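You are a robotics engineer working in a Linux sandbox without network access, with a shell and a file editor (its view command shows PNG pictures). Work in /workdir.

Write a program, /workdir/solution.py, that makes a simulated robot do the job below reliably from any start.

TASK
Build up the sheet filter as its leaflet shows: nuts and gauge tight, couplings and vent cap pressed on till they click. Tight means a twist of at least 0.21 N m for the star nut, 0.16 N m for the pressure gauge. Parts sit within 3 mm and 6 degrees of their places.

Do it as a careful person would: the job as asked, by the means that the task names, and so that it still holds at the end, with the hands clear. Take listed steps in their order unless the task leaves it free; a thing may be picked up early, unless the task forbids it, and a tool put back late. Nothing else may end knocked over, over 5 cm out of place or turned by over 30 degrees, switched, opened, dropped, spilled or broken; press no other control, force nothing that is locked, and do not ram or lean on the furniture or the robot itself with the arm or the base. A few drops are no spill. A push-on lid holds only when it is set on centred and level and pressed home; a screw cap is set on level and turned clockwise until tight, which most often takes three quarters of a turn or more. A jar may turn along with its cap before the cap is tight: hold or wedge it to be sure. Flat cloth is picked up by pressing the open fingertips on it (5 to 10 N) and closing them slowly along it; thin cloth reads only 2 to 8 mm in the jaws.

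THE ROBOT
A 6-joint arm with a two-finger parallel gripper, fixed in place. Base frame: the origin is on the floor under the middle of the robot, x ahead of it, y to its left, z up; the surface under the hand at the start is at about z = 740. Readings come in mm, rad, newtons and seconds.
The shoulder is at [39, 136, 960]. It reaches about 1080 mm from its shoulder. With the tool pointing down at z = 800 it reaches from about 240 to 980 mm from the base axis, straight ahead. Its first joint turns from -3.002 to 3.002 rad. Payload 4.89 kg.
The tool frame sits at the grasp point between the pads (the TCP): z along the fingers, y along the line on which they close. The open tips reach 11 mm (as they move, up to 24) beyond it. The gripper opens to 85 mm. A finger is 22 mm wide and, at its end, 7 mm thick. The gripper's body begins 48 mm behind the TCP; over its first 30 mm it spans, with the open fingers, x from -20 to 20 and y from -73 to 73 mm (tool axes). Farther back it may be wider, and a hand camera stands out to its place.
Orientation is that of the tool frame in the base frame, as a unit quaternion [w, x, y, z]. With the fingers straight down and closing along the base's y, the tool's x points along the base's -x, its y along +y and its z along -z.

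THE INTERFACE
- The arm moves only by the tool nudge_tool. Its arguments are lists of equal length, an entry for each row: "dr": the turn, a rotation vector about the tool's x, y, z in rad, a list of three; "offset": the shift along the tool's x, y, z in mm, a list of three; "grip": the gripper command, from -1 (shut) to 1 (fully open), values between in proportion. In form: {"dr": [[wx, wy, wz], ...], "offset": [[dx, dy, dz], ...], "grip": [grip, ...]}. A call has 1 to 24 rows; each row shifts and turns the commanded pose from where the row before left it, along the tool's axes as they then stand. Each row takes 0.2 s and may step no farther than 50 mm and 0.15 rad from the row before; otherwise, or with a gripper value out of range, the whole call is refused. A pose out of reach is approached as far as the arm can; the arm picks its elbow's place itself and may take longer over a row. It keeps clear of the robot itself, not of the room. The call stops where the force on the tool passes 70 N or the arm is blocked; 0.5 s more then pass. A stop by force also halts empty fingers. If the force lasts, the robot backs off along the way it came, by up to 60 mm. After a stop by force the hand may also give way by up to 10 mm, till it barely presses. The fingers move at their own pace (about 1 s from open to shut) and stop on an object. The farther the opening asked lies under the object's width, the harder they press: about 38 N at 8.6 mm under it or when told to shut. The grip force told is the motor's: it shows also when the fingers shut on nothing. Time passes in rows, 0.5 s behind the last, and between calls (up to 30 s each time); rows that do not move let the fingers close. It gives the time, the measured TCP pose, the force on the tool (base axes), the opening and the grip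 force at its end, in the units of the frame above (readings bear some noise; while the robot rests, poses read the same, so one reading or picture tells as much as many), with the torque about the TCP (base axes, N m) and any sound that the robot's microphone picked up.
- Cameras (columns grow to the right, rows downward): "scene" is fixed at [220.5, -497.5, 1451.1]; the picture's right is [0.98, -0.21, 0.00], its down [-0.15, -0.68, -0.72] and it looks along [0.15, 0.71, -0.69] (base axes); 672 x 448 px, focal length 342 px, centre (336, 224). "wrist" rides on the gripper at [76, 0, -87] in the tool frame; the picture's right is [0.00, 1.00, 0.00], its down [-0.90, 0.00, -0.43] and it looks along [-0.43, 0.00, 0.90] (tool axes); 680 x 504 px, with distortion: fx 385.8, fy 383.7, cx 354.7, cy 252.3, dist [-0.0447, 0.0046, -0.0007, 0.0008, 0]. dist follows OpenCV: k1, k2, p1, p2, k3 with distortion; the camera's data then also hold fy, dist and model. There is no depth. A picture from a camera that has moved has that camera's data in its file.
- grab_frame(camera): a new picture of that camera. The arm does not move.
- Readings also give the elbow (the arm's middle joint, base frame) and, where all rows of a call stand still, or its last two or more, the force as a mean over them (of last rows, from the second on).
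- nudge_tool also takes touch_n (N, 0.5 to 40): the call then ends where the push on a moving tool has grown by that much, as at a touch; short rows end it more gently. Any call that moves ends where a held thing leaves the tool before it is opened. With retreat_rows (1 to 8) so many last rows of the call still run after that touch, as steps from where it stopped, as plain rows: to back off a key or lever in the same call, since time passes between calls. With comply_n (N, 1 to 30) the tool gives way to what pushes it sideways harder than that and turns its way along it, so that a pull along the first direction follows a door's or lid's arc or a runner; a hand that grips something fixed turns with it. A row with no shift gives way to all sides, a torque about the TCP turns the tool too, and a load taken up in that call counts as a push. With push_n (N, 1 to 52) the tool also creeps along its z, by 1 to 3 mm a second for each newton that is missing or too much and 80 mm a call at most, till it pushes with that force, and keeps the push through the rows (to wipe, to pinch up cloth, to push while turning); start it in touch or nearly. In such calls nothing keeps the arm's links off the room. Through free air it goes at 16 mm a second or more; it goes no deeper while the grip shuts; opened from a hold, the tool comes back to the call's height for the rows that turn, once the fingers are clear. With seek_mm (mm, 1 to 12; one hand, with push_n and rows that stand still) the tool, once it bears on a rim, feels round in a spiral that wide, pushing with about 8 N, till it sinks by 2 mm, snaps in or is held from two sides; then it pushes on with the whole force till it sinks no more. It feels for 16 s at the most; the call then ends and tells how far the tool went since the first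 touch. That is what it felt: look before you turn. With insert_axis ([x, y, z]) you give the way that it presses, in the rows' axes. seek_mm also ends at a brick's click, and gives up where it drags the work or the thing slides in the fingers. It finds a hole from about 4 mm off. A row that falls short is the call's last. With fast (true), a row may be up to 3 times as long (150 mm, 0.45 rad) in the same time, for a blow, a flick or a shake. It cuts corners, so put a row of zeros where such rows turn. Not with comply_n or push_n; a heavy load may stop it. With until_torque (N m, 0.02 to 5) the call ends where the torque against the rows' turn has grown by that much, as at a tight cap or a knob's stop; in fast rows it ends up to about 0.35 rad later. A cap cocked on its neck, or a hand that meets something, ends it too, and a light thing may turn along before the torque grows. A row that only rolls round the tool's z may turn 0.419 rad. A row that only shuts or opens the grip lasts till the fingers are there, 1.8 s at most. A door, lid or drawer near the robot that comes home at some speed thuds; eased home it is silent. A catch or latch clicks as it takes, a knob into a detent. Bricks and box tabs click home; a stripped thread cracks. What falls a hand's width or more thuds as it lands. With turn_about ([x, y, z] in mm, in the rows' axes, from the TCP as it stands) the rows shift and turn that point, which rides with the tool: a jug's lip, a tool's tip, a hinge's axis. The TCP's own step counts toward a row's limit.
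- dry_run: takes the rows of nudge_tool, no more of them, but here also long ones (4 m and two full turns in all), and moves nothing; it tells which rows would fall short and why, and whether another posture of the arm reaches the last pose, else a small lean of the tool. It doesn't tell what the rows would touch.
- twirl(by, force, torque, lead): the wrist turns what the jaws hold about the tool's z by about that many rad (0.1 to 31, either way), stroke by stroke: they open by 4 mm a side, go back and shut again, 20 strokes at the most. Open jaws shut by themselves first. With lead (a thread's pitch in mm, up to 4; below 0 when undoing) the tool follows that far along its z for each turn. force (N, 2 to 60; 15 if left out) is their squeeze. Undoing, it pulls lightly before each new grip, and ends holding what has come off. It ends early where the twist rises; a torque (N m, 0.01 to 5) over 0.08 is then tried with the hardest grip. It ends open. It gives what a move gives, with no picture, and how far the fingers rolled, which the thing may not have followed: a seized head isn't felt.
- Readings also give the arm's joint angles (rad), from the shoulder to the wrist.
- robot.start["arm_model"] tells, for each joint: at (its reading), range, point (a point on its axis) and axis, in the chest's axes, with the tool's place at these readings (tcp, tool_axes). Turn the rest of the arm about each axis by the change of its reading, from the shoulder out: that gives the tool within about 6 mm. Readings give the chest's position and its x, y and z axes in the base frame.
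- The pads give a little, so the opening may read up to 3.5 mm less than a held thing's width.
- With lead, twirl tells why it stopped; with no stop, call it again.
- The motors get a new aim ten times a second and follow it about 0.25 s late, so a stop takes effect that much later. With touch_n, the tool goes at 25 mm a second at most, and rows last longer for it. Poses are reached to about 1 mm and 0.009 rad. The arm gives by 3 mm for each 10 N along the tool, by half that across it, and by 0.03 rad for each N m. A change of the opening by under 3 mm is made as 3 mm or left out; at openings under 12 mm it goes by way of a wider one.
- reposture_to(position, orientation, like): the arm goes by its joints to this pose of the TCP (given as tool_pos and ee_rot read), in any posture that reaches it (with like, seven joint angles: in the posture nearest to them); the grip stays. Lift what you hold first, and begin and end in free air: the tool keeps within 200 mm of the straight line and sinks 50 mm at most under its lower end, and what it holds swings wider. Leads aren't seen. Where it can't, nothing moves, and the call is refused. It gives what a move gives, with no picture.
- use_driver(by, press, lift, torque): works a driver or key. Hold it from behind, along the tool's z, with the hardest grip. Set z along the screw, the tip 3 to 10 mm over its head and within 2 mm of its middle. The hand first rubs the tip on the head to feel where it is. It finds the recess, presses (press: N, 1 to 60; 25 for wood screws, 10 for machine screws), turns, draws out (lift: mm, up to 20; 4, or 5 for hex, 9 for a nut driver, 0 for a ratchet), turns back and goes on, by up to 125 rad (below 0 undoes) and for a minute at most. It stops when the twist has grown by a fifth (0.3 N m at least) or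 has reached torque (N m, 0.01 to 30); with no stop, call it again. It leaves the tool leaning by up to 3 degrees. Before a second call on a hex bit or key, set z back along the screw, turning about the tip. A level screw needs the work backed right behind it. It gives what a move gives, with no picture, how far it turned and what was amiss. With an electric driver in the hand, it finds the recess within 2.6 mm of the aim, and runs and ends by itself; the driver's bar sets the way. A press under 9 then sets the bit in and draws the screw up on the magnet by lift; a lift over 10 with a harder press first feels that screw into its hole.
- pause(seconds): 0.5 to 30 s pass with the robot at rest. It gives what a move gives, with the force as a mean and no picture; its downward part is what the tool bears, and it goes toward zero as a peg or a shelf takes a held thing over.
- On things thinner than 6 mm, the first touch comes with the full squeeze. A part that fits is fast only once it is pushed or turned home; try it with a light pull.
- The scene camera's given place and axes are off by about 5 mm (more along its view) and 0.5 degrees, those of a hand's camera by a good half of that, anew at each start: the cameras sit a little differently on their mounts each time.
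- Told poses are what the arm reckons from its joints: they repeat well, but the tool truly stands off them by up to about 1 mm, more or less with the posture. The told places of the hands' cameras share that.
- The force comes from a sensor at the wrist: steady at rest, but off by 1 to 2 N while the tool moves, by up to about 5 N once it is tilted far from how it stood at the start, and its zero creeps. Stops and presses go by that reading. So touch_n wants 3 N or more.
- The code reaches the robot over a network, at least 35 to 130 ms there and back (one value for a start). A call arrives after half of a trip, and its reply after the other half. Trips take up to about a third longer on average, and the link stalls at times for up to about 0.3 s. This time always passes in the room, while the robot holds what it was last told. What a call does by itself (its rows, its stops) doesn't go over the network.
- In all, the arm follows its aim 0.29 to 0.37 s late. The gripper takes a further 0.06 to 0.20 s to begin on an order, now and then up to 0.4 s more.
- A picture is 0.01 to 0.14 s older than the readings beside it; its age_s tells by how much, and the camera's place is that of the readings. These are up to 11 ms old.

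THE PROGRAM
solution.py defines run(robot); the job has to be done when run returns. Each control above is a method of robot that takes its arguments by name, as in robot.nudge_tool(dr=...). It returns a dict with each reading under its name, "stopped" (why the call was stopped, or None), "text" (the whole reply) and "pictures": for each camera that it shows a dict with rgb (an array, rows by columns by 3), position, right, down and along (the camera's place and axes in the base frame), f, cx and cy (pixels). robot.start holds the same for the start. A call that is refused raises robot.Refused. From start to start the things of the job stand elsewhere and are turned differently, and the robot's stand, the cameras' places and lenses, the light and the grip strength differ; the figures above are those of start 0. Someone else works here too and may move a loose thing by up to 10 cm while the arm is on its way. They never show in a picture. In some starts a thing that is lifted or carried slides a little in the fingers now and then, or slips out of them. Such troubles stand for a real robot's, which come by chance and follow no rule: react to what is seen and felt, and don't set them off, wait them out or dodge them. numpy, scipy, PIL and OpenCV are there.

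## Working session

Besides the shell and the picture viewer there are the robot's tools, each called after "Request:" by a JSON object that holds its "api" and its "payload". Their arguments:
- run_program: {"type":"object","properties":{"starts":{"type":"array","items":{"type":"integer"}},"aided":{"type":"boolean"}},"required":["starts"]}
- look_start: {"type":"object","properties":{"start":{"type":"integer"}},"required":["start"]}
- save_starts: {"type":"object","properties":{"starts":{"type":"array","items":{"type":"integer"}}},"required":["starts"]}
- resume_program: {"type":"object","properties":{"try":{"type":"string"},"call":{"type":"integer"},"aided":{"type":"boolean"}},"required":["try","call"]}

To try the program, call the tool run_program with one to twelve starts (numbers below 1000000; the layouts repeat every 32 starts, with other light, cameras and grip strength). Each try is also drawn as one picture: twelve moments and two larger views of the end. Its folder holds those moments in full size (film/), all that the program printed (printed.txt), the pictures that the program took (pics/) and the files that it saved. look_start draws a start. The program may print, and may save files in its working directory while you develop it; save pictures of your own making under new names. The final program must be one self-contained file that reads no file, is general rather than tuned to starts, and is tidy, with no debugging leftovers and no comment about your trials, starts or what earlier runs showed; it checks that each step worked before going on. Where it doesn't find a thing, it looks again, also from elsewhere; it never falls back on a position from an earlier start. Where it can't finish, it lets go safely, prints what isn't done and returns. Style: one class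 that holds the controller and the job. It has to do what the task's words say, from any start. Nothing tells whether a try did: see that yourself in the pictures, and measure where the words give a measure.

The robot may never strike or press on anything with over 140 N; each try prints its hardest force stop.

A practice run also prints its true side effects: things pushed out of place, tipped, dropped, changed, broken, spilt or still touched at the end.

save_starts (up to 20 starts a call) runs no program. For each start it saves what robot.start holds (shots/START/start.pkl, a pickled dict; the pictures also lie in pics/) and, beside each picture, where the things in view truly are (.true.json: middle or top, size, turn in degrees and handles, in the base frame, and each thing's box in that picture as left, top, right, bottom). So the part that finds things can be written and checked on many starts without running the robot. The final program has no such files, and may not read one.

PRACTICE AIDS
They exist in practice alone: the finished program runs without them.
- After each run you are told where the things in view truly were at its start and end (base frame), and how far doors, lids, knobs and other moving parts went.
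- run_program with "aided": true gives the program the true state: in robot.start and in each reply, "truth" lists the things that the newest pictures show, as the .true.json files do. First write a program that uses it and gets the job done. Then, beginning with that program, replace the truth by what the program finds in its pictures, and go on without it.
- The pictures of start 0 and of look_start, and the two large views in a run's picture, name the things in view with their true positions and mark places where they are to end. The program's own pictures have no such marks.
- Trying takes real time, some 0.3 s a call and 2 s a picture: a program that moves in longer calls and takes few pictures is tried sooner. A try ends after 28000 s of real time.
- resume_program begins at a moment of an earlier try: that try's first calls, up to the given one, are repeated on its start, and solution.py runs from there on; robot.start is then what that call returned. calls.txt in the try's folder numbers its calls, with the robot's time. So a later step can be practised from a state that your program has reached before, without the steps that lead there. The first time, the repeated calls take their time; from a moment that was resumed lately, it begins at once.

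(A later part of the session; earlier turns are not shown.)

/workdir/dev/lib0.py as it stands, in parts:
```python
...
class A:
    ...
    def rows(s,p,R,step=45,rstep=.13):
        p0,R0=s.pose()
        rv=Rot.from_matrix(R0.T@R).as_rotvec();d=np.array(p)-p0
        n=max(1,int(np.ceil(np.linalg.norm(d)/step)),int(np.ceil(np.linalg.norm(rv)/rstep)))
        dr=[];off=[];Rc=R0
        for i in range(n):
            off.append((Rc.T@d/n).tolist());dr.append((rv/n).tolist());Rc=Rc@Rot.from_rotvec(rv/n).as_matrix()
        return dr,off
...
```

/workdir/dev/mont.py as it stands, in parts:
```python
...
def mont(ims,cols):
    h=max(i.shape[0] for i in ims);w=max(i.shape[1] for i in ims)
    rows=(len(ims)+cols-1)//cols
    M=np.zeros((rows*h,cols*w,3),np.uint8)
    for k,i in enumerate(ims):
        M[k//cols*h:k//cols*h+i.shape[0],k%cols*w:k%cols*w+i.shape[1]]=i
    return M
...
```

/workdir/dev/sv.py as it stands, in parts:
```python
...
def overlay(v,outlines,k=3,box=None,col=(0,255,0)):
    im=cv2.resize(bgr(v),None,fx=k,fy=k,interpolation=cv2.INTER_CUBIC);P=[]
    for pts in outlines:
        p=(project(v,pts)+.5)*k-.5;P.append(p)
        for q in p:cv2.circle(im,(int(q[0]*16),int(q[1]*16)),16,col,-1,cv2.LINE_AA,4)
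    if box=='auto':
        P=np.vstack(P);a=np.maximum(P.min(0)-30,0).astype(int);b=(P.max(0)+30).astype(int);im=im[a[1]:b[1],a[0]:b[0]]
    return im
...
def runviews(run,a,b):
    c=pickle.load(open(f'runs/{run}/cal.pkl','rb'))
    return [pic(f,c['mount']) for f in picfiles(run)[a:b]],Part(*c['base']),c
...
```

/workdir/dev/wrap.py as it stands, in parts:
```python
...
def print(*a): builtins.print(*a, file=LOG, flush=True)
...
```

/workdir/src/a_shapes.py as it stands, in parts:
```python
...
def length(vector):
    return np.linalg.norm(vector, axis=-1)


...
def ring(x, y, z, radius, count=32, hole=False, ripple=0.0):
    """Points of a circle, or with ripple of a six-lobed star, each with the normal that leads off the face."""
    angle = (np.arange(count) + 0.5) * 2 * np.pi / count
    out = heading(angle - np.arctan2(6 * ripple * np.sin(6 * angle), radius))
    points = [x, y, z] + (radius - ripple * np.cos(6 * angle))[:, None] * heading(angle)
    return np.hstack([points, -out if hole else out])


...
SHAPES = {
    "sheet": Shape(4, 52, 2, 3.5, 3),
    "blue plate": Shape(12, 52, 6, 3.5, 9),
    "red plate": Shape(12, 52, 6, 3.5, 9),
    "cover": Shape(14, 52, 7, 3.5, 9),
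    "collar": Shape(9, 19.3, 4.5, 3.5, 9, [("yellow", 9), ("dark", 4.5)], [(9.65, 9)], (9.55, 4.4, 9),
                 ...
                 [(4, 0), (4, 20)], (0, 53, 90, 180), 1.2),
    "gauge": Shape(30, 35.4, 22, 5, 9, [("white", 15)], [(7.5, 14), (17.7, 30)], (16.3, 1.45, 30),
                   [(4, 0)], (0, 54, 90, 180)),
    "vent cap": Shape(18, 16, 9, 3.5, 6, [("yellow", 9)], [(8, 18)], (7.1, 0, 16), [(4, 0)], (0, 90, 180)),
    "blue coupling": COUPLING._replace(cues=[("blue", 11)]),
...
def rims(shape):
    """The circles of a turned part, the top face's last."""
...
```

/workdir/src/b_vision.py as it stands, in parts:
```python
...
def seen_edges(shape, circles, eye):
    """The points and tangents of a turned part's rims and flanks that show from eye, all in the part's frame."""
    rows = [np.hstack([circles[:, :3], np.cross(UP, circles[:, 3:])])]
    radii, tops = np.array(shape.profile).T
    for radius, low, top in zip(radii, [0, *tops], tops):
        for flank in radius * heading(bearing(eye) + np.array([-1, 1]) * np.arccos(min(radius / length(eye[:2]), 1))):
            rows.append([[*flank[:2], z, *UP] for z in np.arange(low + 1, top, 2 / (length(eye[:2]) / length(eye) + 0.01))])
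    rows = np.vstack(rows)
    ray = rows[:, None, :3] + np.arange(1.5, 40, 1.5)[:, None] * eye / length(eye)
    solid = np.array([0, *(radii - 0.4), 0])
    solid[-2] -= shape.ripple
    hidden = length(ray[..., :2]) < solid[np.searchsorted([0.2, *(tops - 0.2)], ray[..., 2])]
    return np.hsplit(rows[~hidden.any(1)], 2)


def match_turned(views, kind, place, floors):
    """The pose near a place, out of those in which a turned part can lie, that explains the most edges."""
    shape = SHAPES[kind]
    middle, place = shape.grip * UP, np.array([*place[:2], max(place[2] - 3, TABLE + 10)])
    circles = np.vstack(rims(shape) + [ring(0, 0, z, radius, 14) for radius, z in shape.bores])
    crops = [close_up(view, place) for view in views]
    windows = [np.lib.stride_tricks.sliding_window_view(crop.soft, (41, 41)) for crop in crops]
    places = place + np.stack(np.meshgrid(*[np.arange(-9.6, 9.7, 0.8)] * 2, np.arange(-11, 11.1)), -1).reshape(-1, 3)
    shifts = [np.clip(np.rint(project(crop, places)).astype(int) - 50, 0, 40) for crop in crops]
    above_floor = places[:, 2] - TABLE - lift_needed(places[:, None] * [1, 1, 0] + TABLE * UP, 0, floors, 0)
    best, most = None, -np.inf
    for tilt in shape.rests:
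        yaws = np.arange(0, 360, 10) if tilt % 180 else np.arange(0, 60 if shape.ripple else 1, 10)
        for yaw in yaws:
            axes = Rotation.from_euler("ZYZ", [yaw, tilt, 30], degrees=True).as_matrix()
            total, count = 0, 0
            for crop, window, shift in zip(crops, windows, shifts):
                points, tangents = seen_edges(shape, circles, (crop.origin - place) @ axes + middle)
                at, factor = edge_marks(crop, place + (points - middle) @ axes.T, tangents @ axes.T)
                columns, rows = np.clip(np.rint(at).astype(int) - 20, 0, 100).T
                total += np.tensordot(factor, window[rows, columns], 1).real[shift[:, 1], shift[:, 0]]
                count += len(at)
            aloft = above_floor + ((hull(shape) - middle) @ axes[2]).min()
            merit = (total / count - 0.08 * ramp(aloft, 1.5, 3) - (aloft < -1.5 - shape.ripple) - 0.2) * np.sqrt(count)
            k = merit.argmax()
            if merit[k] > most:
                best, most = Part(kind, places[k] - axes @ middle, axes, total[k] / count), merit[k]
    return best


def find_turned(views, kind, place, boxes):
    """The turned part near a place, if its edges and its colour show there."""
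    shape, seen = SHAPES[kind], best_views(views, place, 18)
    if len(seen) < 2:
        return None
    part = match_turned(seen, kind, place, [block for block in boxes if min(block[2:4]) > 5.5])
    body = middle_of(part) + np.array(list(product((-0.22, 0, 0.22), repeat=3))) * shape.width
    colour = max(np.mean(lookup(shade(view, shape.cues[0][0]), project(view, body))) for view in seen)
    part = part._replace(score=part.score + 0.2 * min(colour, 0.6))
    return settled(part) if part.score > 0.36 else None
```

```bash
cd /workdir && export OMP_NUM_THREADS=1 OPENBLAS_NUM_THREADS=1 && cat > dev/t3.py <<'EOF'
from dev.t2 import *
for k in('collar','nut','gauge'):
    for d in D:d['s']=d['f']['cen']+.2*min(d['f']['cmax'],.6)
    def show(L):
        seen=set()
        for d in L:
            key=(d['tag'],tuple((d['loc']/8).round()))
            if key in seen:continue
            seen.add(key);f=d['f']
            print('  ',d['tag'][0][9:],*d['tag'][1:],d['loc'].round().astype(int),'t%.0f/%s'%(np.degrees(np.arccos(d['part'][2][2,2].clip(-1,1))),d['tt']),'e%.0f'%d['e'],' '.join('%s %.2f'%(n,f[n]) for n in('mean','cen','dir1','cmax','cmin')),'red %.2f'%max(c.mean() for c in d['col']['red']),'S %.2f'%d['s'])
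    print(k,'false');show(sorted([d for d in D if d['kind']==k and d['e']>25],key=lambda d:-d['s'])[:16])
    print(k,'true');show(sorted([d for d in D if d['kind']==k and d['e']<6],key=lambda d:d['s'])[:9])
EOF
python -m dev.t3
```

```text
collar false
   4 292 120 [-306 -136   11] t90/0 e327 mean 0.55 cen 0.55 dir1 0.52 cmax 0.00 cmin 0.00 red 1.00 S 0.55
   4 318 120 [-306 -136   11] t90/0 e323 mean 0.50 cen 0.50 dir1 0.46 cmax 0.00 cmin 0.00 red 1.00 S 0.50
   15 313 250 [-242 -232    5] t0/0 e378 mean 0.38 cen 0.38 dir1 0.32 cmax 0.63 cmin 0.16 red 0.00 S 0.50
   15 345 250 [-243 -230    4] t0/0 e378 mean 0.36 cen 0.36 dir1 0.30 cmax 1.00 cmin 0.25 red 0.00 S 0.48
   15 311 120 [-242 -231    6] t0/None e1730 mean 0.36 cen 0.36 dir1 0.32 cmax 0.78 cmin 0.37 red 0.00 S 0.48
   15 355 250 [-243 -230    4] t0/0 e378 mean 0.35 cen 0.35 dir1 0.30 cmax 1.00 cmin 0.22 red 0.00 S 0.47
   15 357 250 [-243 -231    6] t0/0 e379 mean 0.35 cen 0.35 dir1 0.28 cmax 1.00 cmin 0.33 red 0.00 S 0.47
   15 353 120 [-242 -231    4] t0/None e1730 mean 0.35 cen 0.34 dir1 0.31 cmax 1.00 cmin 0.52 red 0.00 S 0.46
   15 343 120 [-242 -231    4] t0/None e1730 mean 0.34 cen 0.34 dir1 0.31 cmax 1.00 cmin 0.55 red 0.00 S 0.46
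   15 347 250 [-243 -231    3] t0/0 e379 mean 0.34 cen 0.33 dir1 0.29 cmax 1.00 cmin 0.40 red 0.00 S 0.45
   15 349 250 [-243 -233    4] t0/None e1730 mean 0.31 cen 0.31 dir1 0.28 cmax 0.70 cmin 0.58 red 0.00 S 0.43
   15 359 250 [-246 -233    4] t0/None e1730 mean 0.32 cen 0.31 dir1 0.28 cmax 0.58 cmin 0.51 red 0.00 S 0.43
   15 396 250 [-244 -233    5] t0/None e1730 mean 0.32 cen 0.32 dir1 0.28 cmax 0.53 cmin 0.51 red 0.00 S 0.43
   15 390 120 [-241 -231    4] t0/None e1730 mean 0.34 cen 0.34 dir1 0.31 cmax 0.41 cmin 0.32 red 0.00 S 0.42
   18 153 250 [-307  -39   10] t90/90 e539 mean 0.42 cen 0.42 dir1 0.38 cmax 0.00 cmin 0.00 red 0.00 S 0.42
   15 351 250 [-242 -232    6] t0/None e1730 mean 0.30 cen 0.30 dir1 0.26 cmax 1.00 cmin 0.72 red 0.00 S 0.42
collar true
   10 127 120 [-31 172   9] t90/90 e1 mean 0.29 cen 0.16 dir1 0.22 cmax 0.47 cmin 0.47 red 0.00 S 0.26
   10 127 120 [-27 174  11] t90/90 e4 mean 0.26 cen 0.16 dir1 0.19 cmax 0.55 cmin 0.36 red 0.00 S 0.27
   18 189 120 [231 -70   9] t90/90 e1 mean 0.27 cen 0.20 dir1 0.25 cmax 0.56 cmin 0.47 red 0.00 S 0.31
   10 125 250 [-31 171   9] t90/90 e1 mean 0.31 cen 0.23 dir1 0.27 cmax 0.85 cmin 0.46 red 0.06 S 0.35
   10 129 120 [-50 165   9] t90/90 e1 mean 0.29 cen 0.23 dir1 0.20 cmax 0.89 cmin 0.83 red 0.06 S 0.35
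   25 213 120 [-28 174   3] t0/180 e3 mean 0.24 cen 0.24 dir1 0.16 cmax 0.73 cmin 0.69 red 0.05 S 0.36
   10 129 120 [-50 164  11] t90/90 e1 mean 0.32 cen 0.25 dir1 0.22 cmax 0.83 cmin 0.81 red 0.08 S 0.37
   18 197 250 [ 80 -43  11] t0/0 e3 mean 0.34 cen 0.35 dir1 0.24 cmax 0.15 cmin 0.00 red 0.00 S 0.38
nut false
   9 145 120 [ -25 -203   12] t0/0 e130 mean 0.29 cen 0.29 dir1 0.26 cmax 0.50 cmin 0.42 red 0.04 S 0.39
   13 198 250 [-60 127  14] t53/0 e208 mean 0.33 cen 0.32 dir1 0.24 cmax 0.26 cmin 0.13 red 0.00 S 0.38
   9 143 120 [ -24 -200   13] t0/58 e124 mean 0.26 cen 0.26 dir1 0.23 cmax 0.43 cmin 0.14 red 0.02 S 0.34
   13 167 120 [82  4 19] t0/0 e79 mean 0.22 cen 0.22 dir1 0.13 cmax 1.00 cmin 0.98 red 0.00 S 0.34
   25 228 120 [86 -5 19] t0/0 e116 mean 0.22 cen 0.21 dir1 0.15 cmax 0.99 cmin 0.63 red 0.00 S 0.33
   10 142 250 [129 -44  98] t0/0 e97 mean 0.22 cen 0.21 dir1 0.13 cmax 0.96 cmin 0.38 red 0.00 S 0.33
   13 167 120 [85 18 57] t0/0 e93 mean 0.20 cen 0.20 dir1 0.14 cmax 1.00 cmin 0.72 red 0.00 S 0.32
   13 167 120 [87 -7 95] t53/0 e109 mean 0.19 cen 0.19 dir1 0.09 cmax 1.00 cmin 0.71 red 0.00 S 0.31
   13 200 250 [-88 -71  23] t53/0 e191 mean 0.20 cen 0.19 dir1 0.04 cmax 0.94 cmin 0.84 red 0.00 S 0.31
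   1 304 250 [117   4  60] t0/None e1730 mean 0.19 cen 0.19 dir1 0.14 cmax 0.99 cmin 0.72 red 0.00 S 0.31
   18 220 250 [-308  -32    6] t180/0 e522 mean 0.25 cen 0.23 dir1 0.13 cmax 0.35 cmin 0.27 red 0.00 S 0.30
   13 175 120 [ 31 -32  22] t90/0 e127 mean 0.23 cen 0.18 dir1 0.22 cmax 0.92 cmin 0.02 red 0.00 S 0.30
   18 232 250 [-235  127   12] t0/0 e479 mean 0.23 cen 0.23 dir1 0.17 cmax 0.32 cmin 0.04 red 0.07 S 0.29
nut true
   10 140 120 [88 -1 19] t0/0 e3 mean 0.20 cen 0.20 dir1 0.17 cmax 0.52 cmin 0.16 red 0.00 S 0.30
   25 226 120 [193 -35  16] t90/90 e3 mean 0.27 cen 0.22 dir1 0.18 cmax 1.00 cmin 0.93 red 0.00 S 0.34
   13 181 120 [188  23  14] t90/90 e2 mean 0.30 cen 0.26 dir1 0.27 cmax 0.89 cmin 0.86 red 0.00 S 0.38
   10 142 250 [86 -2 21] t0/0 e1 mean 0.30 cen 0.30 dir1 0.24 cmax 0.99 cmin 0.99 red 0.00 S 0.42
   13 179 250 [188  23  14] t90/90 e2 mean 0.32 cen 0.30 dir1 0.29 cmax 0.97 cmin 0.86 red 0.00 S 0.42
   9 141 120 [  87 -146   17] t53/58 e1 mean 0.31 cen 0.31 dir1 0.27 cmax 1.00 cmin 0.99 red 0.00 S 0.43
gauge false
   10 223 250 [443   5  30] t54/92 e1201 mean 0.40 cen 0.40 dir1 0.37 cmax 0.58 cmin 0.32 red 0.00 S 0.51
   10 340 120 [368 -34  34] t0/92 e1148 mean 0.28 cen 0.28 dir1 0.19 cmax 0.98 cmin 0.90 red 0.00 S 0.40
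   10 225 120 [433   5  22] t0/92 e1183 mean 0.27 cen 0.27 dir1 0.13 cmax 0.90 cmin 0.88 red 0.00 S 0.39
   10 274 120 [433   5  21] t0/92 e1183 mean 0.27 cen 0.27 dir1 0.20 cmax 0.89 cmin 0.87 red 0.00 S 0.39
   10 336 250 [436   8  36] t54/92 e1195 mean 0.26 cen 0.27 dir1 0.15 cmax 0.93 cmin 0.88 red 0.00 S 0.39
   10 284 250 [434   9  37] t54/92 e1199 mean 0.27 cen 0.26 dir1 0.18 cmax 0.97 cmin 0.93 red 0.00 S 0.38
   10 235 250 [431   1  40] t54/92 e1199 mean 0.26 cen 0.26 dir1 0.20 cmax 0.94 cmin 0.92 red 0.00 S 0.38
   10 221 250 [431  -2  34] t0/92 e1190 mean 0.25 cen 0.25 dir1 0.18 cmax 1.00 cmin 0.97 red 0.00 S 0.37
   10 264 250 [437   7  35] t54/92 e1196 mean 0.25 cen 0.25 dir1 0.15 cmax 0.98 cmin 0.92 red 0.00 S 0.37
   10 217 250 [434   1  40] t54/92 e1200 mean 0.25 cen 0.25 dir1 0.16 cmax 0.98 cmin 0.97 red 0.00 S 0.37
   10 350 120 [359 -33  18] t54/92 e1129 mean 0.22 cen 0.23 dir1 0.16 cmax 0.77 cmin 0.41 red 0.00 S 0.35
   10 227 120 [431  -2  18] t54/92 e1181 mean 0.22 cen 0.22 dir1 0.13 cmax 0.69 cmin 0.63 red 0.00 S 0.34
   10 342 250 [370 -33  32] t54/92 e1153 mean 0.22 cen 0.22 dir1 0.14 cmax 0.93 cmin 0.88 red 0.00 S 0.34
   10 266 120 [434  -3  18] t54/92 e1188 mean 0.20 cen 0.21 dir1 0.12 cmax 0.75 cmin 0.62 red 0.00 S 0.33
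   10 348 120 [367 -30  21] t0/92 e1138 mean 0.21 cen 0.21 dir1 0.15 cmax 0.95 cmin 0.87 red 0.00 S 0.33
   10 262 120 [427   1  18] t54/92 e1183 mean 0.20 cen 0.21 dir1 0.16 cmax 0.79 cmin 0.71 red 0.00 S 0.33
gauge true
   18 257 250 [-145  -57   19] t54/64 e5 mean 0.28 cen 0.18 dir1 0.06 cmax 0.55 cmin 0.23 red 0.00 S 0.29
   25 256 120 [ -83 -165   17] t90/92 e1 mean 0.21 cen 0.18 dir1 0.15 cmax 0.57 cmin 0.49 red 0.00 S 0.29
   25 252 250 [ -69 -164    9] t180/64 e3 mean 0.27 cen 0.27 dir1 0.23 cmax 0.78 cmin 0.39 red 0.00 S 0.39
   18 259 120 [-144  -60   20] t54/64 e5 mean 0.28 cen 0.27 dir1 0.25 cmax 0.91 cmin 0.82 red 0.00 S 0.39
   25 258 250 [ -84 -166   17] t90/92 e0 mean 0.31 cen 0.29 dir1 0.28 cmax 0.62 cmin 0.55 red 0.00 S 0.41
   13 356 120 [-450 -182   23] t0/0 e1 mean 0.33 cen 0.32 dir1 0.23 cmax 1.00 cmin 0.98 red 0.00 S 0.44
   9 152 120 [ -15 -180    8] t180/180 e0 mean 0.36 cen 0.36 dir1 0.31 cmax 0.46 cmin 0.42 red 0.00 S 0.45
   25 262 120 [ -79 -181   23] t0/0 e1 mean 0.39 cen 0.39 dir1 0.31 cmax 1.00 cmin 0.96 red 0.00 S 0.51
   9 156 120 [   1 -188   19] t90/92 e3 mean 0.39 cen 0.39 dir1 0.37 cmax 0.83 cmin 0.64 red 0.00 S 0.51
```

```bash
cd /workdir && export OMP_NUM_THREADS=1 OPENBLAS_NUM_THREADS=1 && cat > dev/t.py <<'EOF'
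from dev.ed import *
sub(V,'''    """The pose near a place, out of those in which a turned part can lie, that explains the most edges."""''',
'''    """The pose near a place, out of those in which a turned part can lie, that explains the most edges. Edges that
    all run one way count for nothing."""''')
sub(V,"""                total += np.tensordot(factor, window[rows, columns], 1).real[shift[:, 1], shift[:, 0]]
                count += len(at)
""","""                factor -= factor.mean()
                total += np.tensordot(factor, window[rows, columns], 1).real[shift[:, 1], shift[:, 0]]
                count += np.vdot(factor, factor).real
""")
sub(V,"part.score > 0.36","part.score > 0.33")
EOF
python -m dev.t && (python -m dev.et 030 0 > dev/et0.txt & python -m dev.et 030 1 > dev/et1.txt; wait; sort -k1,1 -k2,2n dev/et0.txt dev/et1.txt > dev/et2.txt; wc -l dev/et2.txt) && cat > dev/t3.py <<'EOF'
import re,collections
T=collections.defaultdict(list);F=collections.defaultdict(list)
for l in open('dev/et2.txt'):
    h,*c=l.strip().split('|');h=h.split();kind=' '.join(h[2:-2])
    for x in c:
        m=re.match(r' *\[(.*)\] t(\d+)/(\w+) s([\d.]+) e([\d.]+)',x);loc=[int(float(v)) for v in m[1].split()]
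        (T if float(m[5])<8 else F)[kind].append((float(m[4]),h[0][5:],h[1],h[-2],loc,m[2]+'/'+m[3],m[5]))
for k in T:
    print(k,'true',len(T[k]));[print('   ',*x) for x in sorted(T[k])[:7]]
    print(' wrong tilt',[x[:3]+x[5:] for x in T[k] if abs(int(x[5].split('/')[0])-int(x[5].split('/')[1]))>15 and not(k=='collar' and x[5]=='0/180')])
    print(k,'false',len(F[k]));[print('   ',*x) for x in sorted(F[k])[::-1][:12]]
EOF
python -m dev.t3
```

```text
213 dev/et2.txt
collar true 33
    0.37 18 197 250 [80, -43, 11] 0/0 3.5
    0.41 10 127 120 [-29, 173, 5] 0/90 5.0
    0.45 10 125 250 [-31, 171, 10] 90/90 1.3
    0.45 10 129 120 [-51, 164, 10] 90/90 0.9
    0.48 4 270 120 [164, -41, 4] 0/90 4.9
    0.48 4 290 250 [-22, -13, 108] 0/0 5.6
    0.49 4 272 120 [165, -42, 4] 0/90 5.1
 wrong tilt [(0.41, '10', '127', '0/90', '5.0'), (0.5, '4', '265', '0/90', '5.0'), (0.48, '4', '270', '0/90', '4.9'), (0.49, '4', '272', '0/90', '5.1')]
collar false 32
    0.55 4 292 120 [-306, -136, 10] 90/0 326.6
    0.52 4 318 120 [-306, -136, 10] 90/0 322.5
    0.46 18 153 250 [-307, -39, 10] 90/90 538.5
    0.43 9 114 250 [0, 157, 10] 90/0 207.8
    0.4 9 110 250 [-121, -208, 10] 90/0 415.2
    0.39 9 110 250 [-52, -75, 41] 90/0 282.2
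    0.39 10 125 250 [-118, -52, 5] 0/180 205.8
    0.38 4 298 120 [42, -53, 19] 90/180 100.9
    0.38 15 269 250 [82, -56, 64] 90/0 57.1
    0.38 15 267 120 [59, -68, 42] 90/0 73.2
    0.38 10 123 120 [-119, -53, 5] 0/180 207.0
    0.37 4 257 120 [56, -70, 41] 90/90 186.6
nut true 37
    0.33 10 140 120 [88, -1, 19] 0/0 3.2
    0.42 13 181 120 [188, 23, 16] 90/90 1.9
    0.42 25 226 120 [193, -35, 16] 90/90 2.6
    0.44 9 141 120 [87, -146, 16] 53/58 1.5
    0.46 13 179 250 [188, 23, 16] 90/90 2.0
    0.46 18 214 120 [214, -41, 14] 0/0 0.1
    0.47 18 244 120 [217, -41, 14] 0/0 3.0
 wrong tilt []
nut false 32
    0.39 9 145 120 [-25, -203, 14] 0/0 130.4
    0.37 18 220 250 [-30, -45, 23] 53/0 240.7
    0.37 13 198 250 [-60, 127, 16] 53/0 208.1
    0.36 25 228 120 [86, -5, 19] 0/0 115.8
    0.36 18 206 120 [76, -76, 21] 90/0 146.8
    0.35 9 143 120 [-24, -200, 14] 0/58 123.9
    0.35 4 357 120 [45, -49, 21] 90/56 278.9
    0.35 4 355 120 [80, 0, 25] 53/56 215.7
    0.35 18 220 250 [-61, -46, 25] 53/0 277.6
    0.35 18 208 120 [46, -48, 23] 90/0 172.8
    0.35 13 167 120 [87, -7, 95] 53/0 108.9
    0.35 13 167 120 [85, 18, 57] 0/0 92.9
vent cap true 16
    0.63 18 286 120 [209, -3, 8] 90/87 0.5
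    0.64 18 282 120 [173, -7, 8] 90/88 1.8
    0.66 18 274 120 [-111, 99, 8] 90/89 0.9
    0.67 18 278 120 [-43, 101, 8] 90/87 1.1
    0.7 25 269 120 [-115, -17, 9] 0/0 1.5
    0.72 9 167 250 [-133, 37, 9] 0/0 1.1
    0.74 25 267 120 [-116, -17, 9] 0/0 0.6
 wrong tilt []
vent cap false 2
    0.41 9 167 250 [-100, -27, 61] 180/0 89.8
    0.36 9 167 250 [-63, -77, 40] 90/0 138.4
gauge true 14
    0.35 18 257 250 [-145, -57, 19] 54/64 4.9
    0.36 25 256 120 [-84, -166, 18] 90/92 0.4
    0.37 18 255 250 [-137, -64, 19] 54/64 6.3
    0.4 18 259 120 [-144, -60, 19] 54/64 5.4
    0.4 25 258 250 [-84, -166, 18] 90/92 0.4
    0.41 25 252 250 [-69, -164, 8] 180/64 2.9
    0.44 25 254 120 [-76, -165, 19] 54/64 7.7
 wrong tilt [(0.41, '25', '252', '180/64', '2.9')]
gauge false 5
    0.4 10 348 120 [367, -30, 22] 0/92 1138.2
    0.39 10 350 120 [359, -33, 19] 54/92 1129.1
    0.38 10 346 250 [359, -35, 22] 0/92 1133.6
    0.38 10 342 250 [370, -34, 30] 54/92 1150.1
    0.38 10 340 120 [368, -34, 34] 0/92 1147.7
blue coupling true 8
    0.46 9 176 120 [-137, -39, 10] 90/90 1.1
    0.48 9 180 120 [-141, -84, 10] 90/92 0.4
    0.53 9 182 120 [-143, -85, 10] 90/90 1.1
    0.57 9 184 120 [-37, -189, 10] 90/92 1.0
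    0.58 9 186 120 [-4, -189, 11] 0/0 1.4
    0.6 9 174 120 [-352, 125, 11] 0/0 0.6
    0.61 25 274 120 [-324, 28, 11] 0/0 0.3
 wrong tilt []
blue coupling false 0
red coupling true 3
    0.57 9 195 120 [-93, -141, 11] 0/0 0.4
    0.61 9 193 120 [-93, -141, 11] 0/0 0.4
    0.63 9 191 120 [-106, -189, 11] 0/0 1.0
 wrong tilt []
red coupling false 0
```

```bash
cd /workdir && export OMP_NUM_THREADS=1 OPENBLAS_NUM_THREADS=1 && python -m dev.crop 030 18:259,260:-144,-60,19:45 25:254,255:-76,-165,19:45 25:256,257:-84,-166,18:45 9:156,157:1,-188,19:45 4:270,271:164,-41,8:30 4:265,266:97,-181,8:30 10:127,128:-29,173,8:30 9:114,115:0,157,10:30 9:110,111:-52,-75,41:30
```

```text
(no output)
```

View /workdir/dev/o.png

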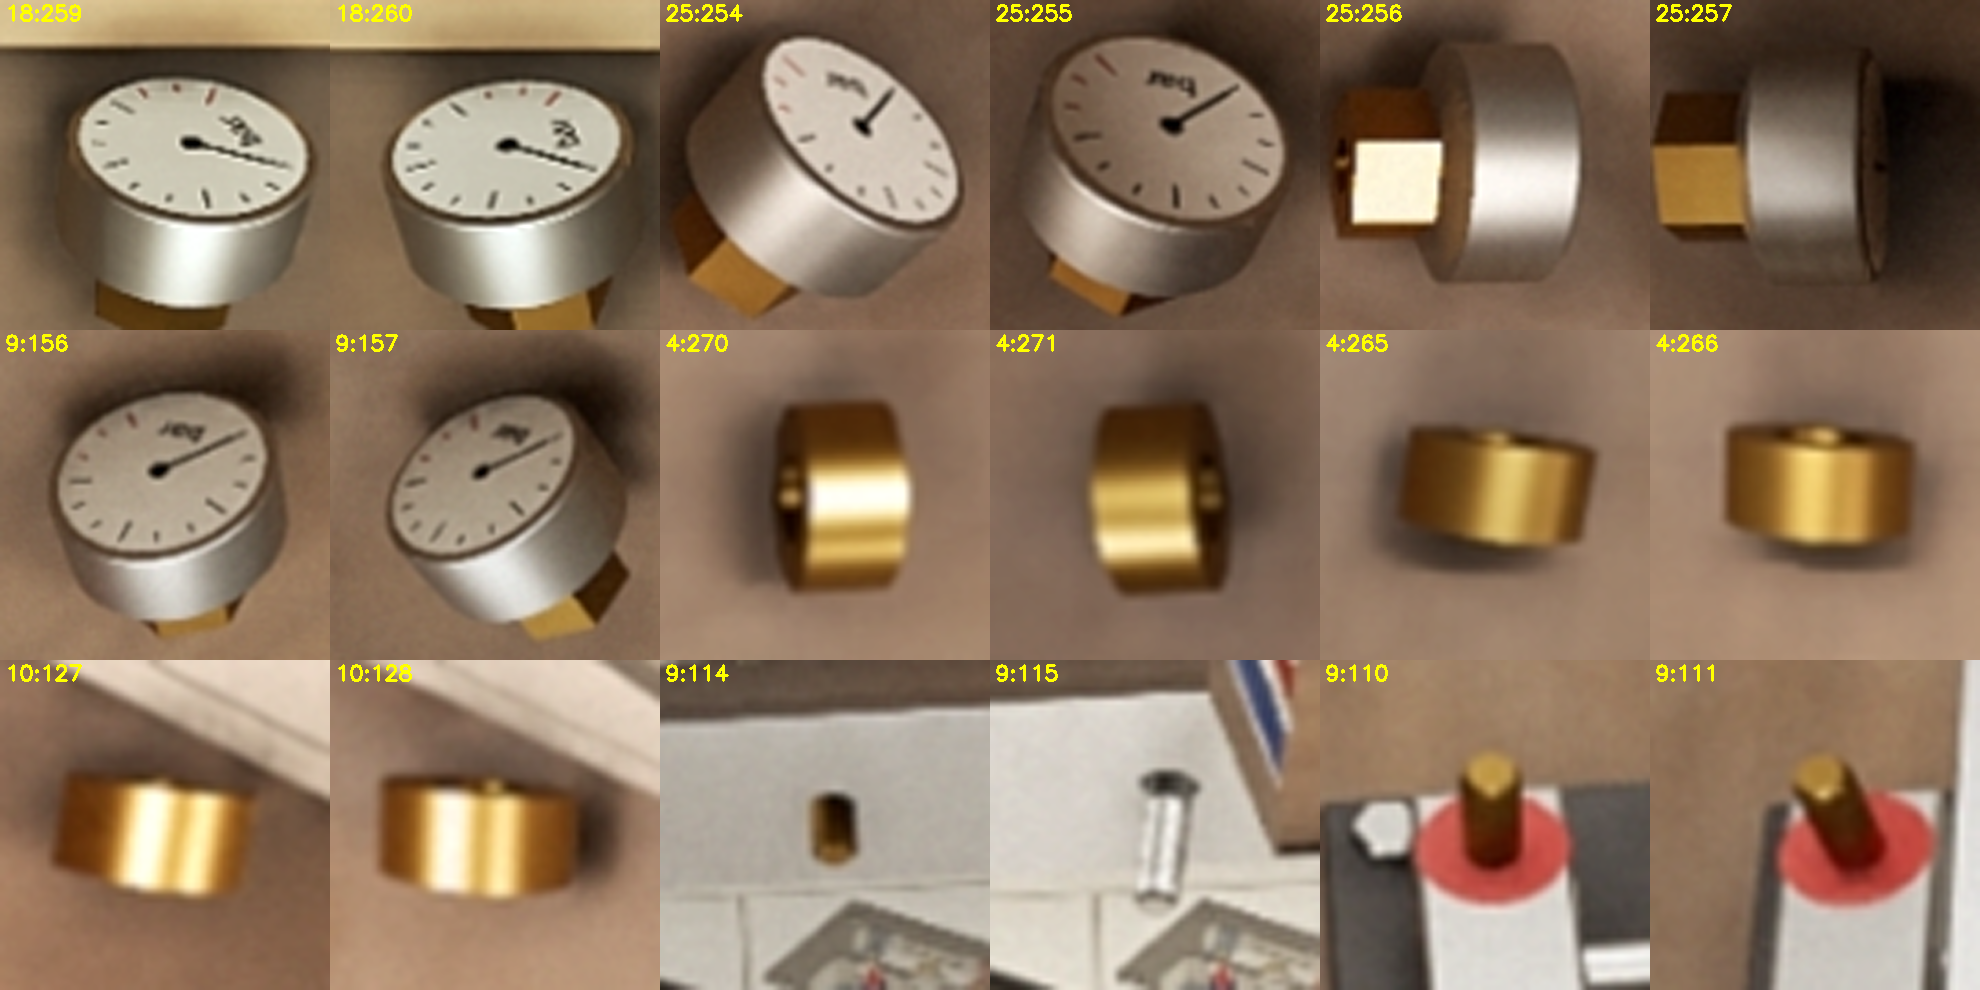

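```bash
cd /workdir && export OMP_NUM_THREADS=1 OPENBLAS_NUM_THREADS=1 && cat > dev/t.py <<'EOF'
from dev.ed import *
sub(A,"[(7.5, 14), (17.7, 30)]","[(10.4, 14), (17.7, 30)]")
sub(A,"(0, 54, 90, 180)),\n    \"vent","(0, 64, 90, 180)),\n    \"vent")
EOF
python -m dev.t; cat > dev/t3.py <<'EOF'
from dev.sv import *
ims=[]
for run,a,loc,kind in (('030_start4',270,[164,-41,10],'collar'),('030_start4',265,[97,-181,10],'collar'),('030_start10',127,[-31,172,10],'collar'),('030_start25',256,[-84,-166,18],'gauge'),('030_start25',254,[-76,-165,19],'gauge')):
    V,B,c=runviews(run,a,a+2);sh=SHAPES[kind];T=c['truth'][a]
    for tilt in sh.rests:
        SHAPES[kind]=sh._replace(rests=(tilt,));p=match_turned(V,kind,B.place+B.axes@loc,[]);print(run,a,tilt,round(p.score,2),err(p,T)[0],err(p,T)[1]['tilt'])
        if tilt==(90 if a!=254 else 64):
            circles=np.vstack(rims(sh)+[ring(0,0,z,r,14) for r,z in sh.bores])
            for v in V:
                pts,_=seen_edges(sh,circles,(v.origin-p.place)@p.axes);ims.append(cv2.resize(overlay(v,[p.place+pts@p.axes.T],6,'auto'),(380,380)))
    SHAPES[kind]=sh
cv2.imwrite('dev/o.png',mont(ims,5))
EOF
python -m dev.t3
```

```text
030_start4 270 0 0.35 [-0.42 -1.72 -6.  ] 90
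030_start4 270 90 0.36 [-1.22 -0.92  1.  ] 90
030_start4 265 0 0.37 [ 0.39 -1.5  -4.  ] 90
030_start4 265 90 0.33 [ 0.39 -0.7   0.  ] 90
030_start10 127 0 0.28 [ 1.95 -1.71 -6.  ] 90
030_start10 127 90 0.29 [ 0.35 -0.11  1.  ] 90
030_start25 256 0 0.21 [-2.35 -1.66 -4.  ] 92
030_start25 256 64 0.17 [-5.59 -1.64 -1.07] 92
030_start25 256 90 0.29 [ 0.23 -0.05 -1.  ] 92
030_start25 256 180 0.19 [-5.55 -0.86 -4.  ] 92
030_start25 254 0 0.28 [-5.98  0.59 -2.  ] 64
030_start25 254 64 0.46 [ 0.21  0.3  -1.07] 64
030_start25 254 90 0.22 [-7.09  0.18  3.  ] 64
030_start25 254 180 0.23 [-0.38 -0.21 -2.  ] 64
```

View /workdir/dev/o.png

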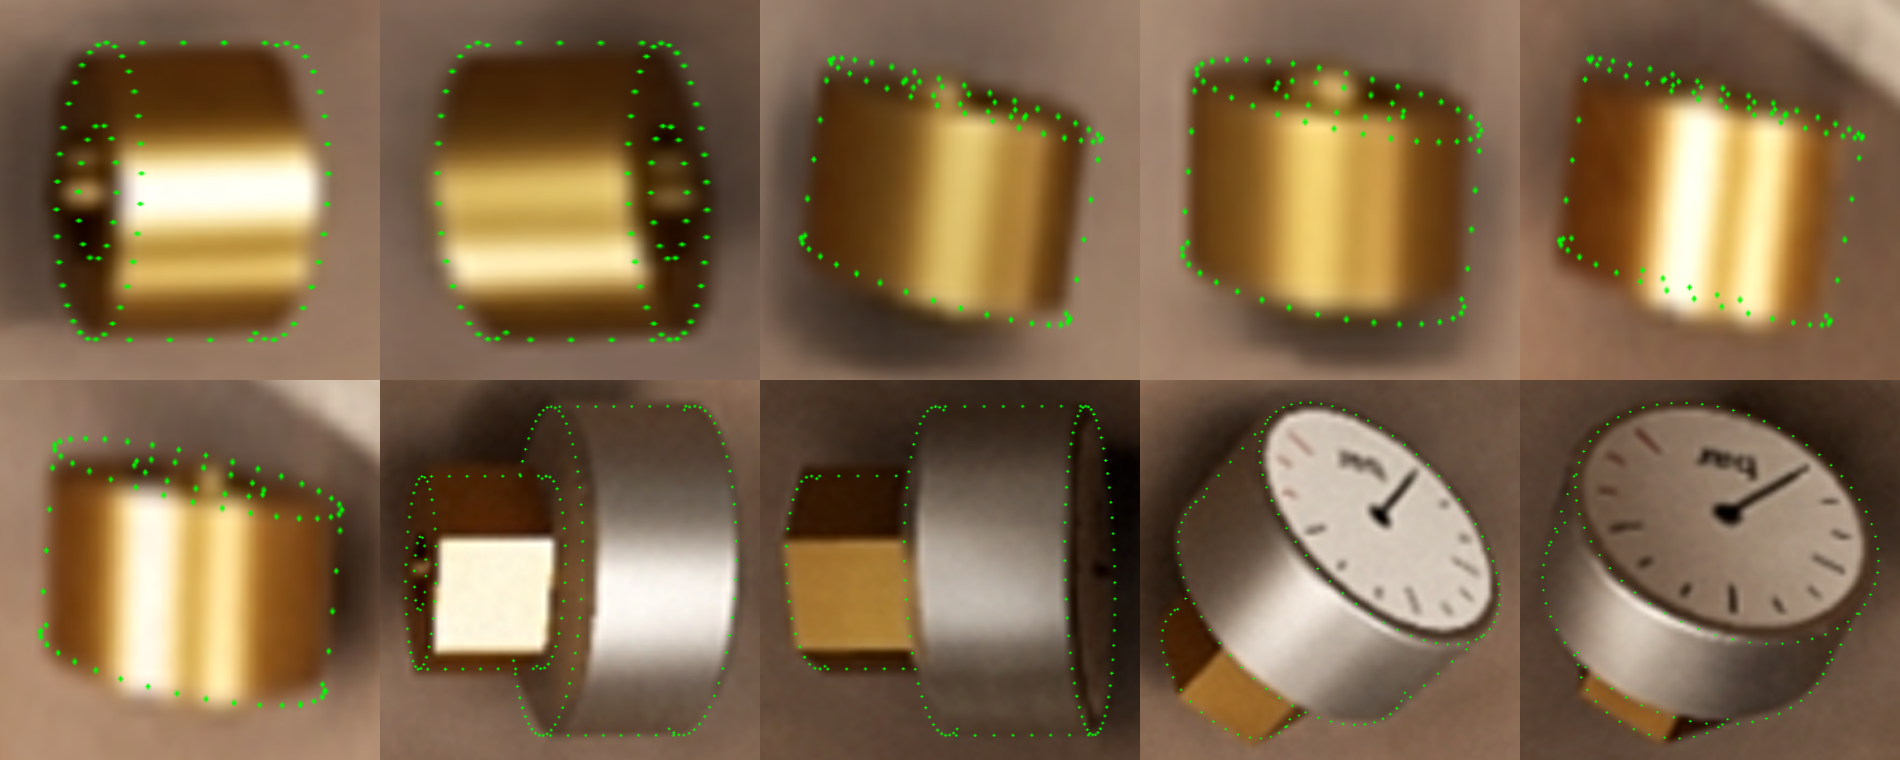

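```bash
cd /workdir && export OMP_NUM_THREADS=1 OPENBLAS_NUM_THREADS=1 && cat > dev/t.py <<'EOF'
from dev.ed import *
sub(V,"""np.arange(low + 1, top, 2 / (length(eye[:2]) / length(eye) + 0.01))])""","""np.arange(low + 1, top, 1.8)])""")
sub(V,"""    return np.hsplit(rows[~hidden.any(1)], 2)""","""    return np.hsplit(rows[~hidden.any(1) & (abs(rows[:, 3:] @ eye) < 0.8 * length(eye))], 2)""")
sub(V,"""rims and flanks that show from eye, all in the part's frame.""","""rims and flanks that show broadside from eye, in the part's frame.""")
EOF
python -m dev.t; python -m dev.t3
```

```text
030_start4 270 0 0.34 [-0.42 -1.72 -6.  ] 90
030_start4 270 90 0.49 [-1.22 -0.92  1.  ] 90
030_start4 265 0 0.37 [ 0.39 -1.5  -4.  ] 90
030_start4 265 90 0.47 [ 0.39 -0.7   0.  ] 90
030_start10 127 0 0.28 [ 1.95 -1.71 -6.  ] 90
030_start10 127 90 0.44 [-0.45 -0.11  0.  ] 90
030_start25 256 0 0.22 [-1.55 -5.66 -3.  ] 92
030_start25 256 64 0.21 [-5.59 -1.64 -1.07] 92
030_start25 256 90 0.35 [ 0.23 -0.05 -1.  ] 92
030_start25 256 180 0.19 [-5.55 -0.86 -4.  ] 92
030_start25 254 0 0.28 [-5.98  0.59 -2.  ] 64
030_start25 254 64 0.46 [ 0.21  0.3  -1.07] 64
030_start25 254 90 0.29 [-5.81  0.6   2.  ] 64
030_start25 254 180 0.22 [-0.38 -0.21 -2.  ] 64
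```

```bash
cd /workdir && export OMP_NUM_THREADS=1 OPENBLAS_NUM_THREADS=1 && cat > dev/etsum.py <<'EOF'
import re,collections
T=collections.defaultdict(list);F=collections.defaultdict(list)
for l in open('dev/et2.txt'):
    h,*c=l.strip().split('|');h=h.split();kind=' '.join(h[2:-2])
    for x in c:
        m=re.match(r' *\[(.*)\] t(\d+)/(\w+) s([\d.]+) e([\d.]+)',x);loc=[int(float(v)) for v in m[1].split()]
        (T if float(m[5])<8 else F)[kind].append((float(m[4]),h[0][5:],h[1],h[-2],loc,m[2]+'/'+m[3],m[5]))
for k in T:
    print(k,'true',len(T[k]));[print('   ',*x) for x in sorted(T[k])[:5]]
    print(' wrong tilt',[x[:3]+x[5:] for x in T[k] if abs(int(x[5].split('/')[0])-int(x[5].split('/')[1]))>15 and not(k=='collar' and x[5]=='0/180')])
    print(k,'false',len(F[k]));[print('   ',*x) for x in sorted(F[k])[::-1][:14]]
EOF
(python -m dev.et 030 0 > dev/et0.txt & python -m dev.et 030 1 > dev/et1.txt; wait; sort -k1,1 -k2,2n dev/et0.txt dev/et1.txt > dev/et2.txt; python -m dev.etsum)
```

```text
collar true 33
    0.36 18 197 250 [80, -43, 11] 0/0 3.5
    0.48 4 290 250 [-22, -15, 108] 0/0 6.0
    0.51 10 125 250 [-31, 171, 10] 90/90 1.3
    0.53 10 127 120 [-31, 172, 10] 90/90 0.9
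    0.53 4 316 250 [-21, -17, 108] 0/0 4.2
 wrong tilt []
collar false 134
    0.55 9 114 250 [-1, 156, 10] 90/0 207.6
    0.55 4 292 120 [-306, -136, 10] 90/0 326.6
    0.52 9 110 250 [-52, -75, 41] 90/0 282.2
    0.52 4 318 120 [-306, -136, 10] 90/0 322.5
    0.5 15 269 250 [-53, -70, 40] 90/0 130.8
    0.49 18 145 250 [-52, -71, 40] 90/90 284.6
    0.48 4 257 120 [60, -74, 41] 90/90 188.7
    0.47 4 261 250 [-59, -71, 40] 90/90 255.2
    0.46 4 306 120 [56, -75, 40] 90/180 99.0
    0.46 25 177 120 [-67, -72, 40] 90/0 154.8
    0.46 18 153 250 [-307, -39, 10] 90/90 538.5
    0.45 4 257 120 [67, -87, 16] 90/90 195.5
    0.45 15 267 120 [59, -68, 42] 90/0 73.2
    0.44 9 123 120 [4, 35, 42] 90/0 35.9
nut true 37
    0.34 10 140 120 [88, -1, 19] 0/0 3.2
    0.45 18 214 120 [216, -41, 14] 0/0 1.8
    0.45 9 141 120 [87, -146, 16] 53/58 1.2
    0.46 18 244 120 [217, -41, 14] 0/0 3.0
    0.47 10 144 120 [86, -1, 22] 0/0 1.1
 wrong tilt []
nut false 138
    0.48 18 220 250 [-30, -45, 22] 53/0 241.2
    0.45 18 212 120 [47, -41, 50] 90/0 167.5
    0.44 18 212 120 [26, -42, 51] 90/0 188.4
    0.43 4 355 120 [45, -48, 25] 90/56 278.8
    0.43 18 220 250 [-61, -45, 25] 53/0 272.2
    0.43 10 142 250 [55, -43, 22] 53/0 49.9
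    0.41 4 355 120 [88, -82, 21] 90/0 233.3
    0.41 18 222 120 [30, -44, 21] 90/0 180.6
    0.4 9 145 120 [-24, -203, 14] 0/0 129.2
    0.4 4 357 120 [45, -49, 21] 90/56 278.9
    0.4 18 244 120 [-86, -80, 21] 90/0 302.8
    0.4 18 224 250 [-52, -35, 25] 90/0 270.4
    0.4 18 222 120 [-29, -44, 21] 90/0 239.0
    0.4 18 216 120 [46, -46, 25] 90/0 172.8
vent cap true 16
    0.7 18 274 120 [-111, 99, 8] 90/89 0.9
    0.71 18 282 120 [173, -7, 8] 90/88 1.8
    0.72 25 269 120 [-115, -17, 9] 0/0 1.5
    0.72 9 167 250 [-133, 37, 9] 0/0 1.1
    0.73 25 267 120 [-116, -17, 9] 0/0 0.6
 wrong tilt []
vent cap false 5
    0.41 9 167 250 [-63, -77, 40] 90/0 138.4
    0.41 9 167 250 [-100, -27, 61] 180/0 89.8
    0.37 9 163 120 [-76, 5, 46] 90/0 75.6
    0.36 18 282 120 [175, -27, 50] 90/88 47.2
    0.35 9 165 250 [-125, 39, 43] 0/0 35.1
gauge true 14
    0.37 18 257 250 [-140, -58, 19] 64/64 1.0
    0.43 25 260 120 [-84, -166, 18] 90/92 0.7
    0.47 25 258 250 [-84, -166, 18] 90/92 0.4
    0.49 25 256 120 [-84, -166, 18] 90/92 0.4
    0.51 18 261 120 [-69, -183, 22] 0/0 0.7
 wrong tilt []
gauge false 5
    0.42 10 350 120 [365, -37, 19] 64/92 1134.4
    0.4 10 348 120 [367, -30, 22] 0/92 1138.2
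    0.39 10 340 120 [367, -34, 35] 0/92 1147.8
    0.37 10 346 250 [359, -35, 22] 0/92 1133.6
    0.36 10 342 250 [367, -37, 33] 64/92 1152.8
blue coupling true 8
    0.51 9 176 120 [-137, -39, 10] 90/90 1.1
    0.56 9 180 120 [-141, -84, 10] 90/92 0.4
    0.58 9 174 120 [-352, 125, 11] 0/0 0.6
    0.58 9 186 120 [-4, -189, 11] 0/0 1.4
    0.61 25 274 120 [-324, 28, 11] 0/0 0.3
 wrong tilt []
blue coupling false 0
red coupling true 3
    0.57 9 195 120 [-93, -141, 11] 0/0 0.4
    0.59 9 193 120 [-93, -141, 11] 0/0 0.4
    0.61 9 191 120 [-106, -189, 11] 0/0 1.0
 wrong tilt []
red coupling false 0
```

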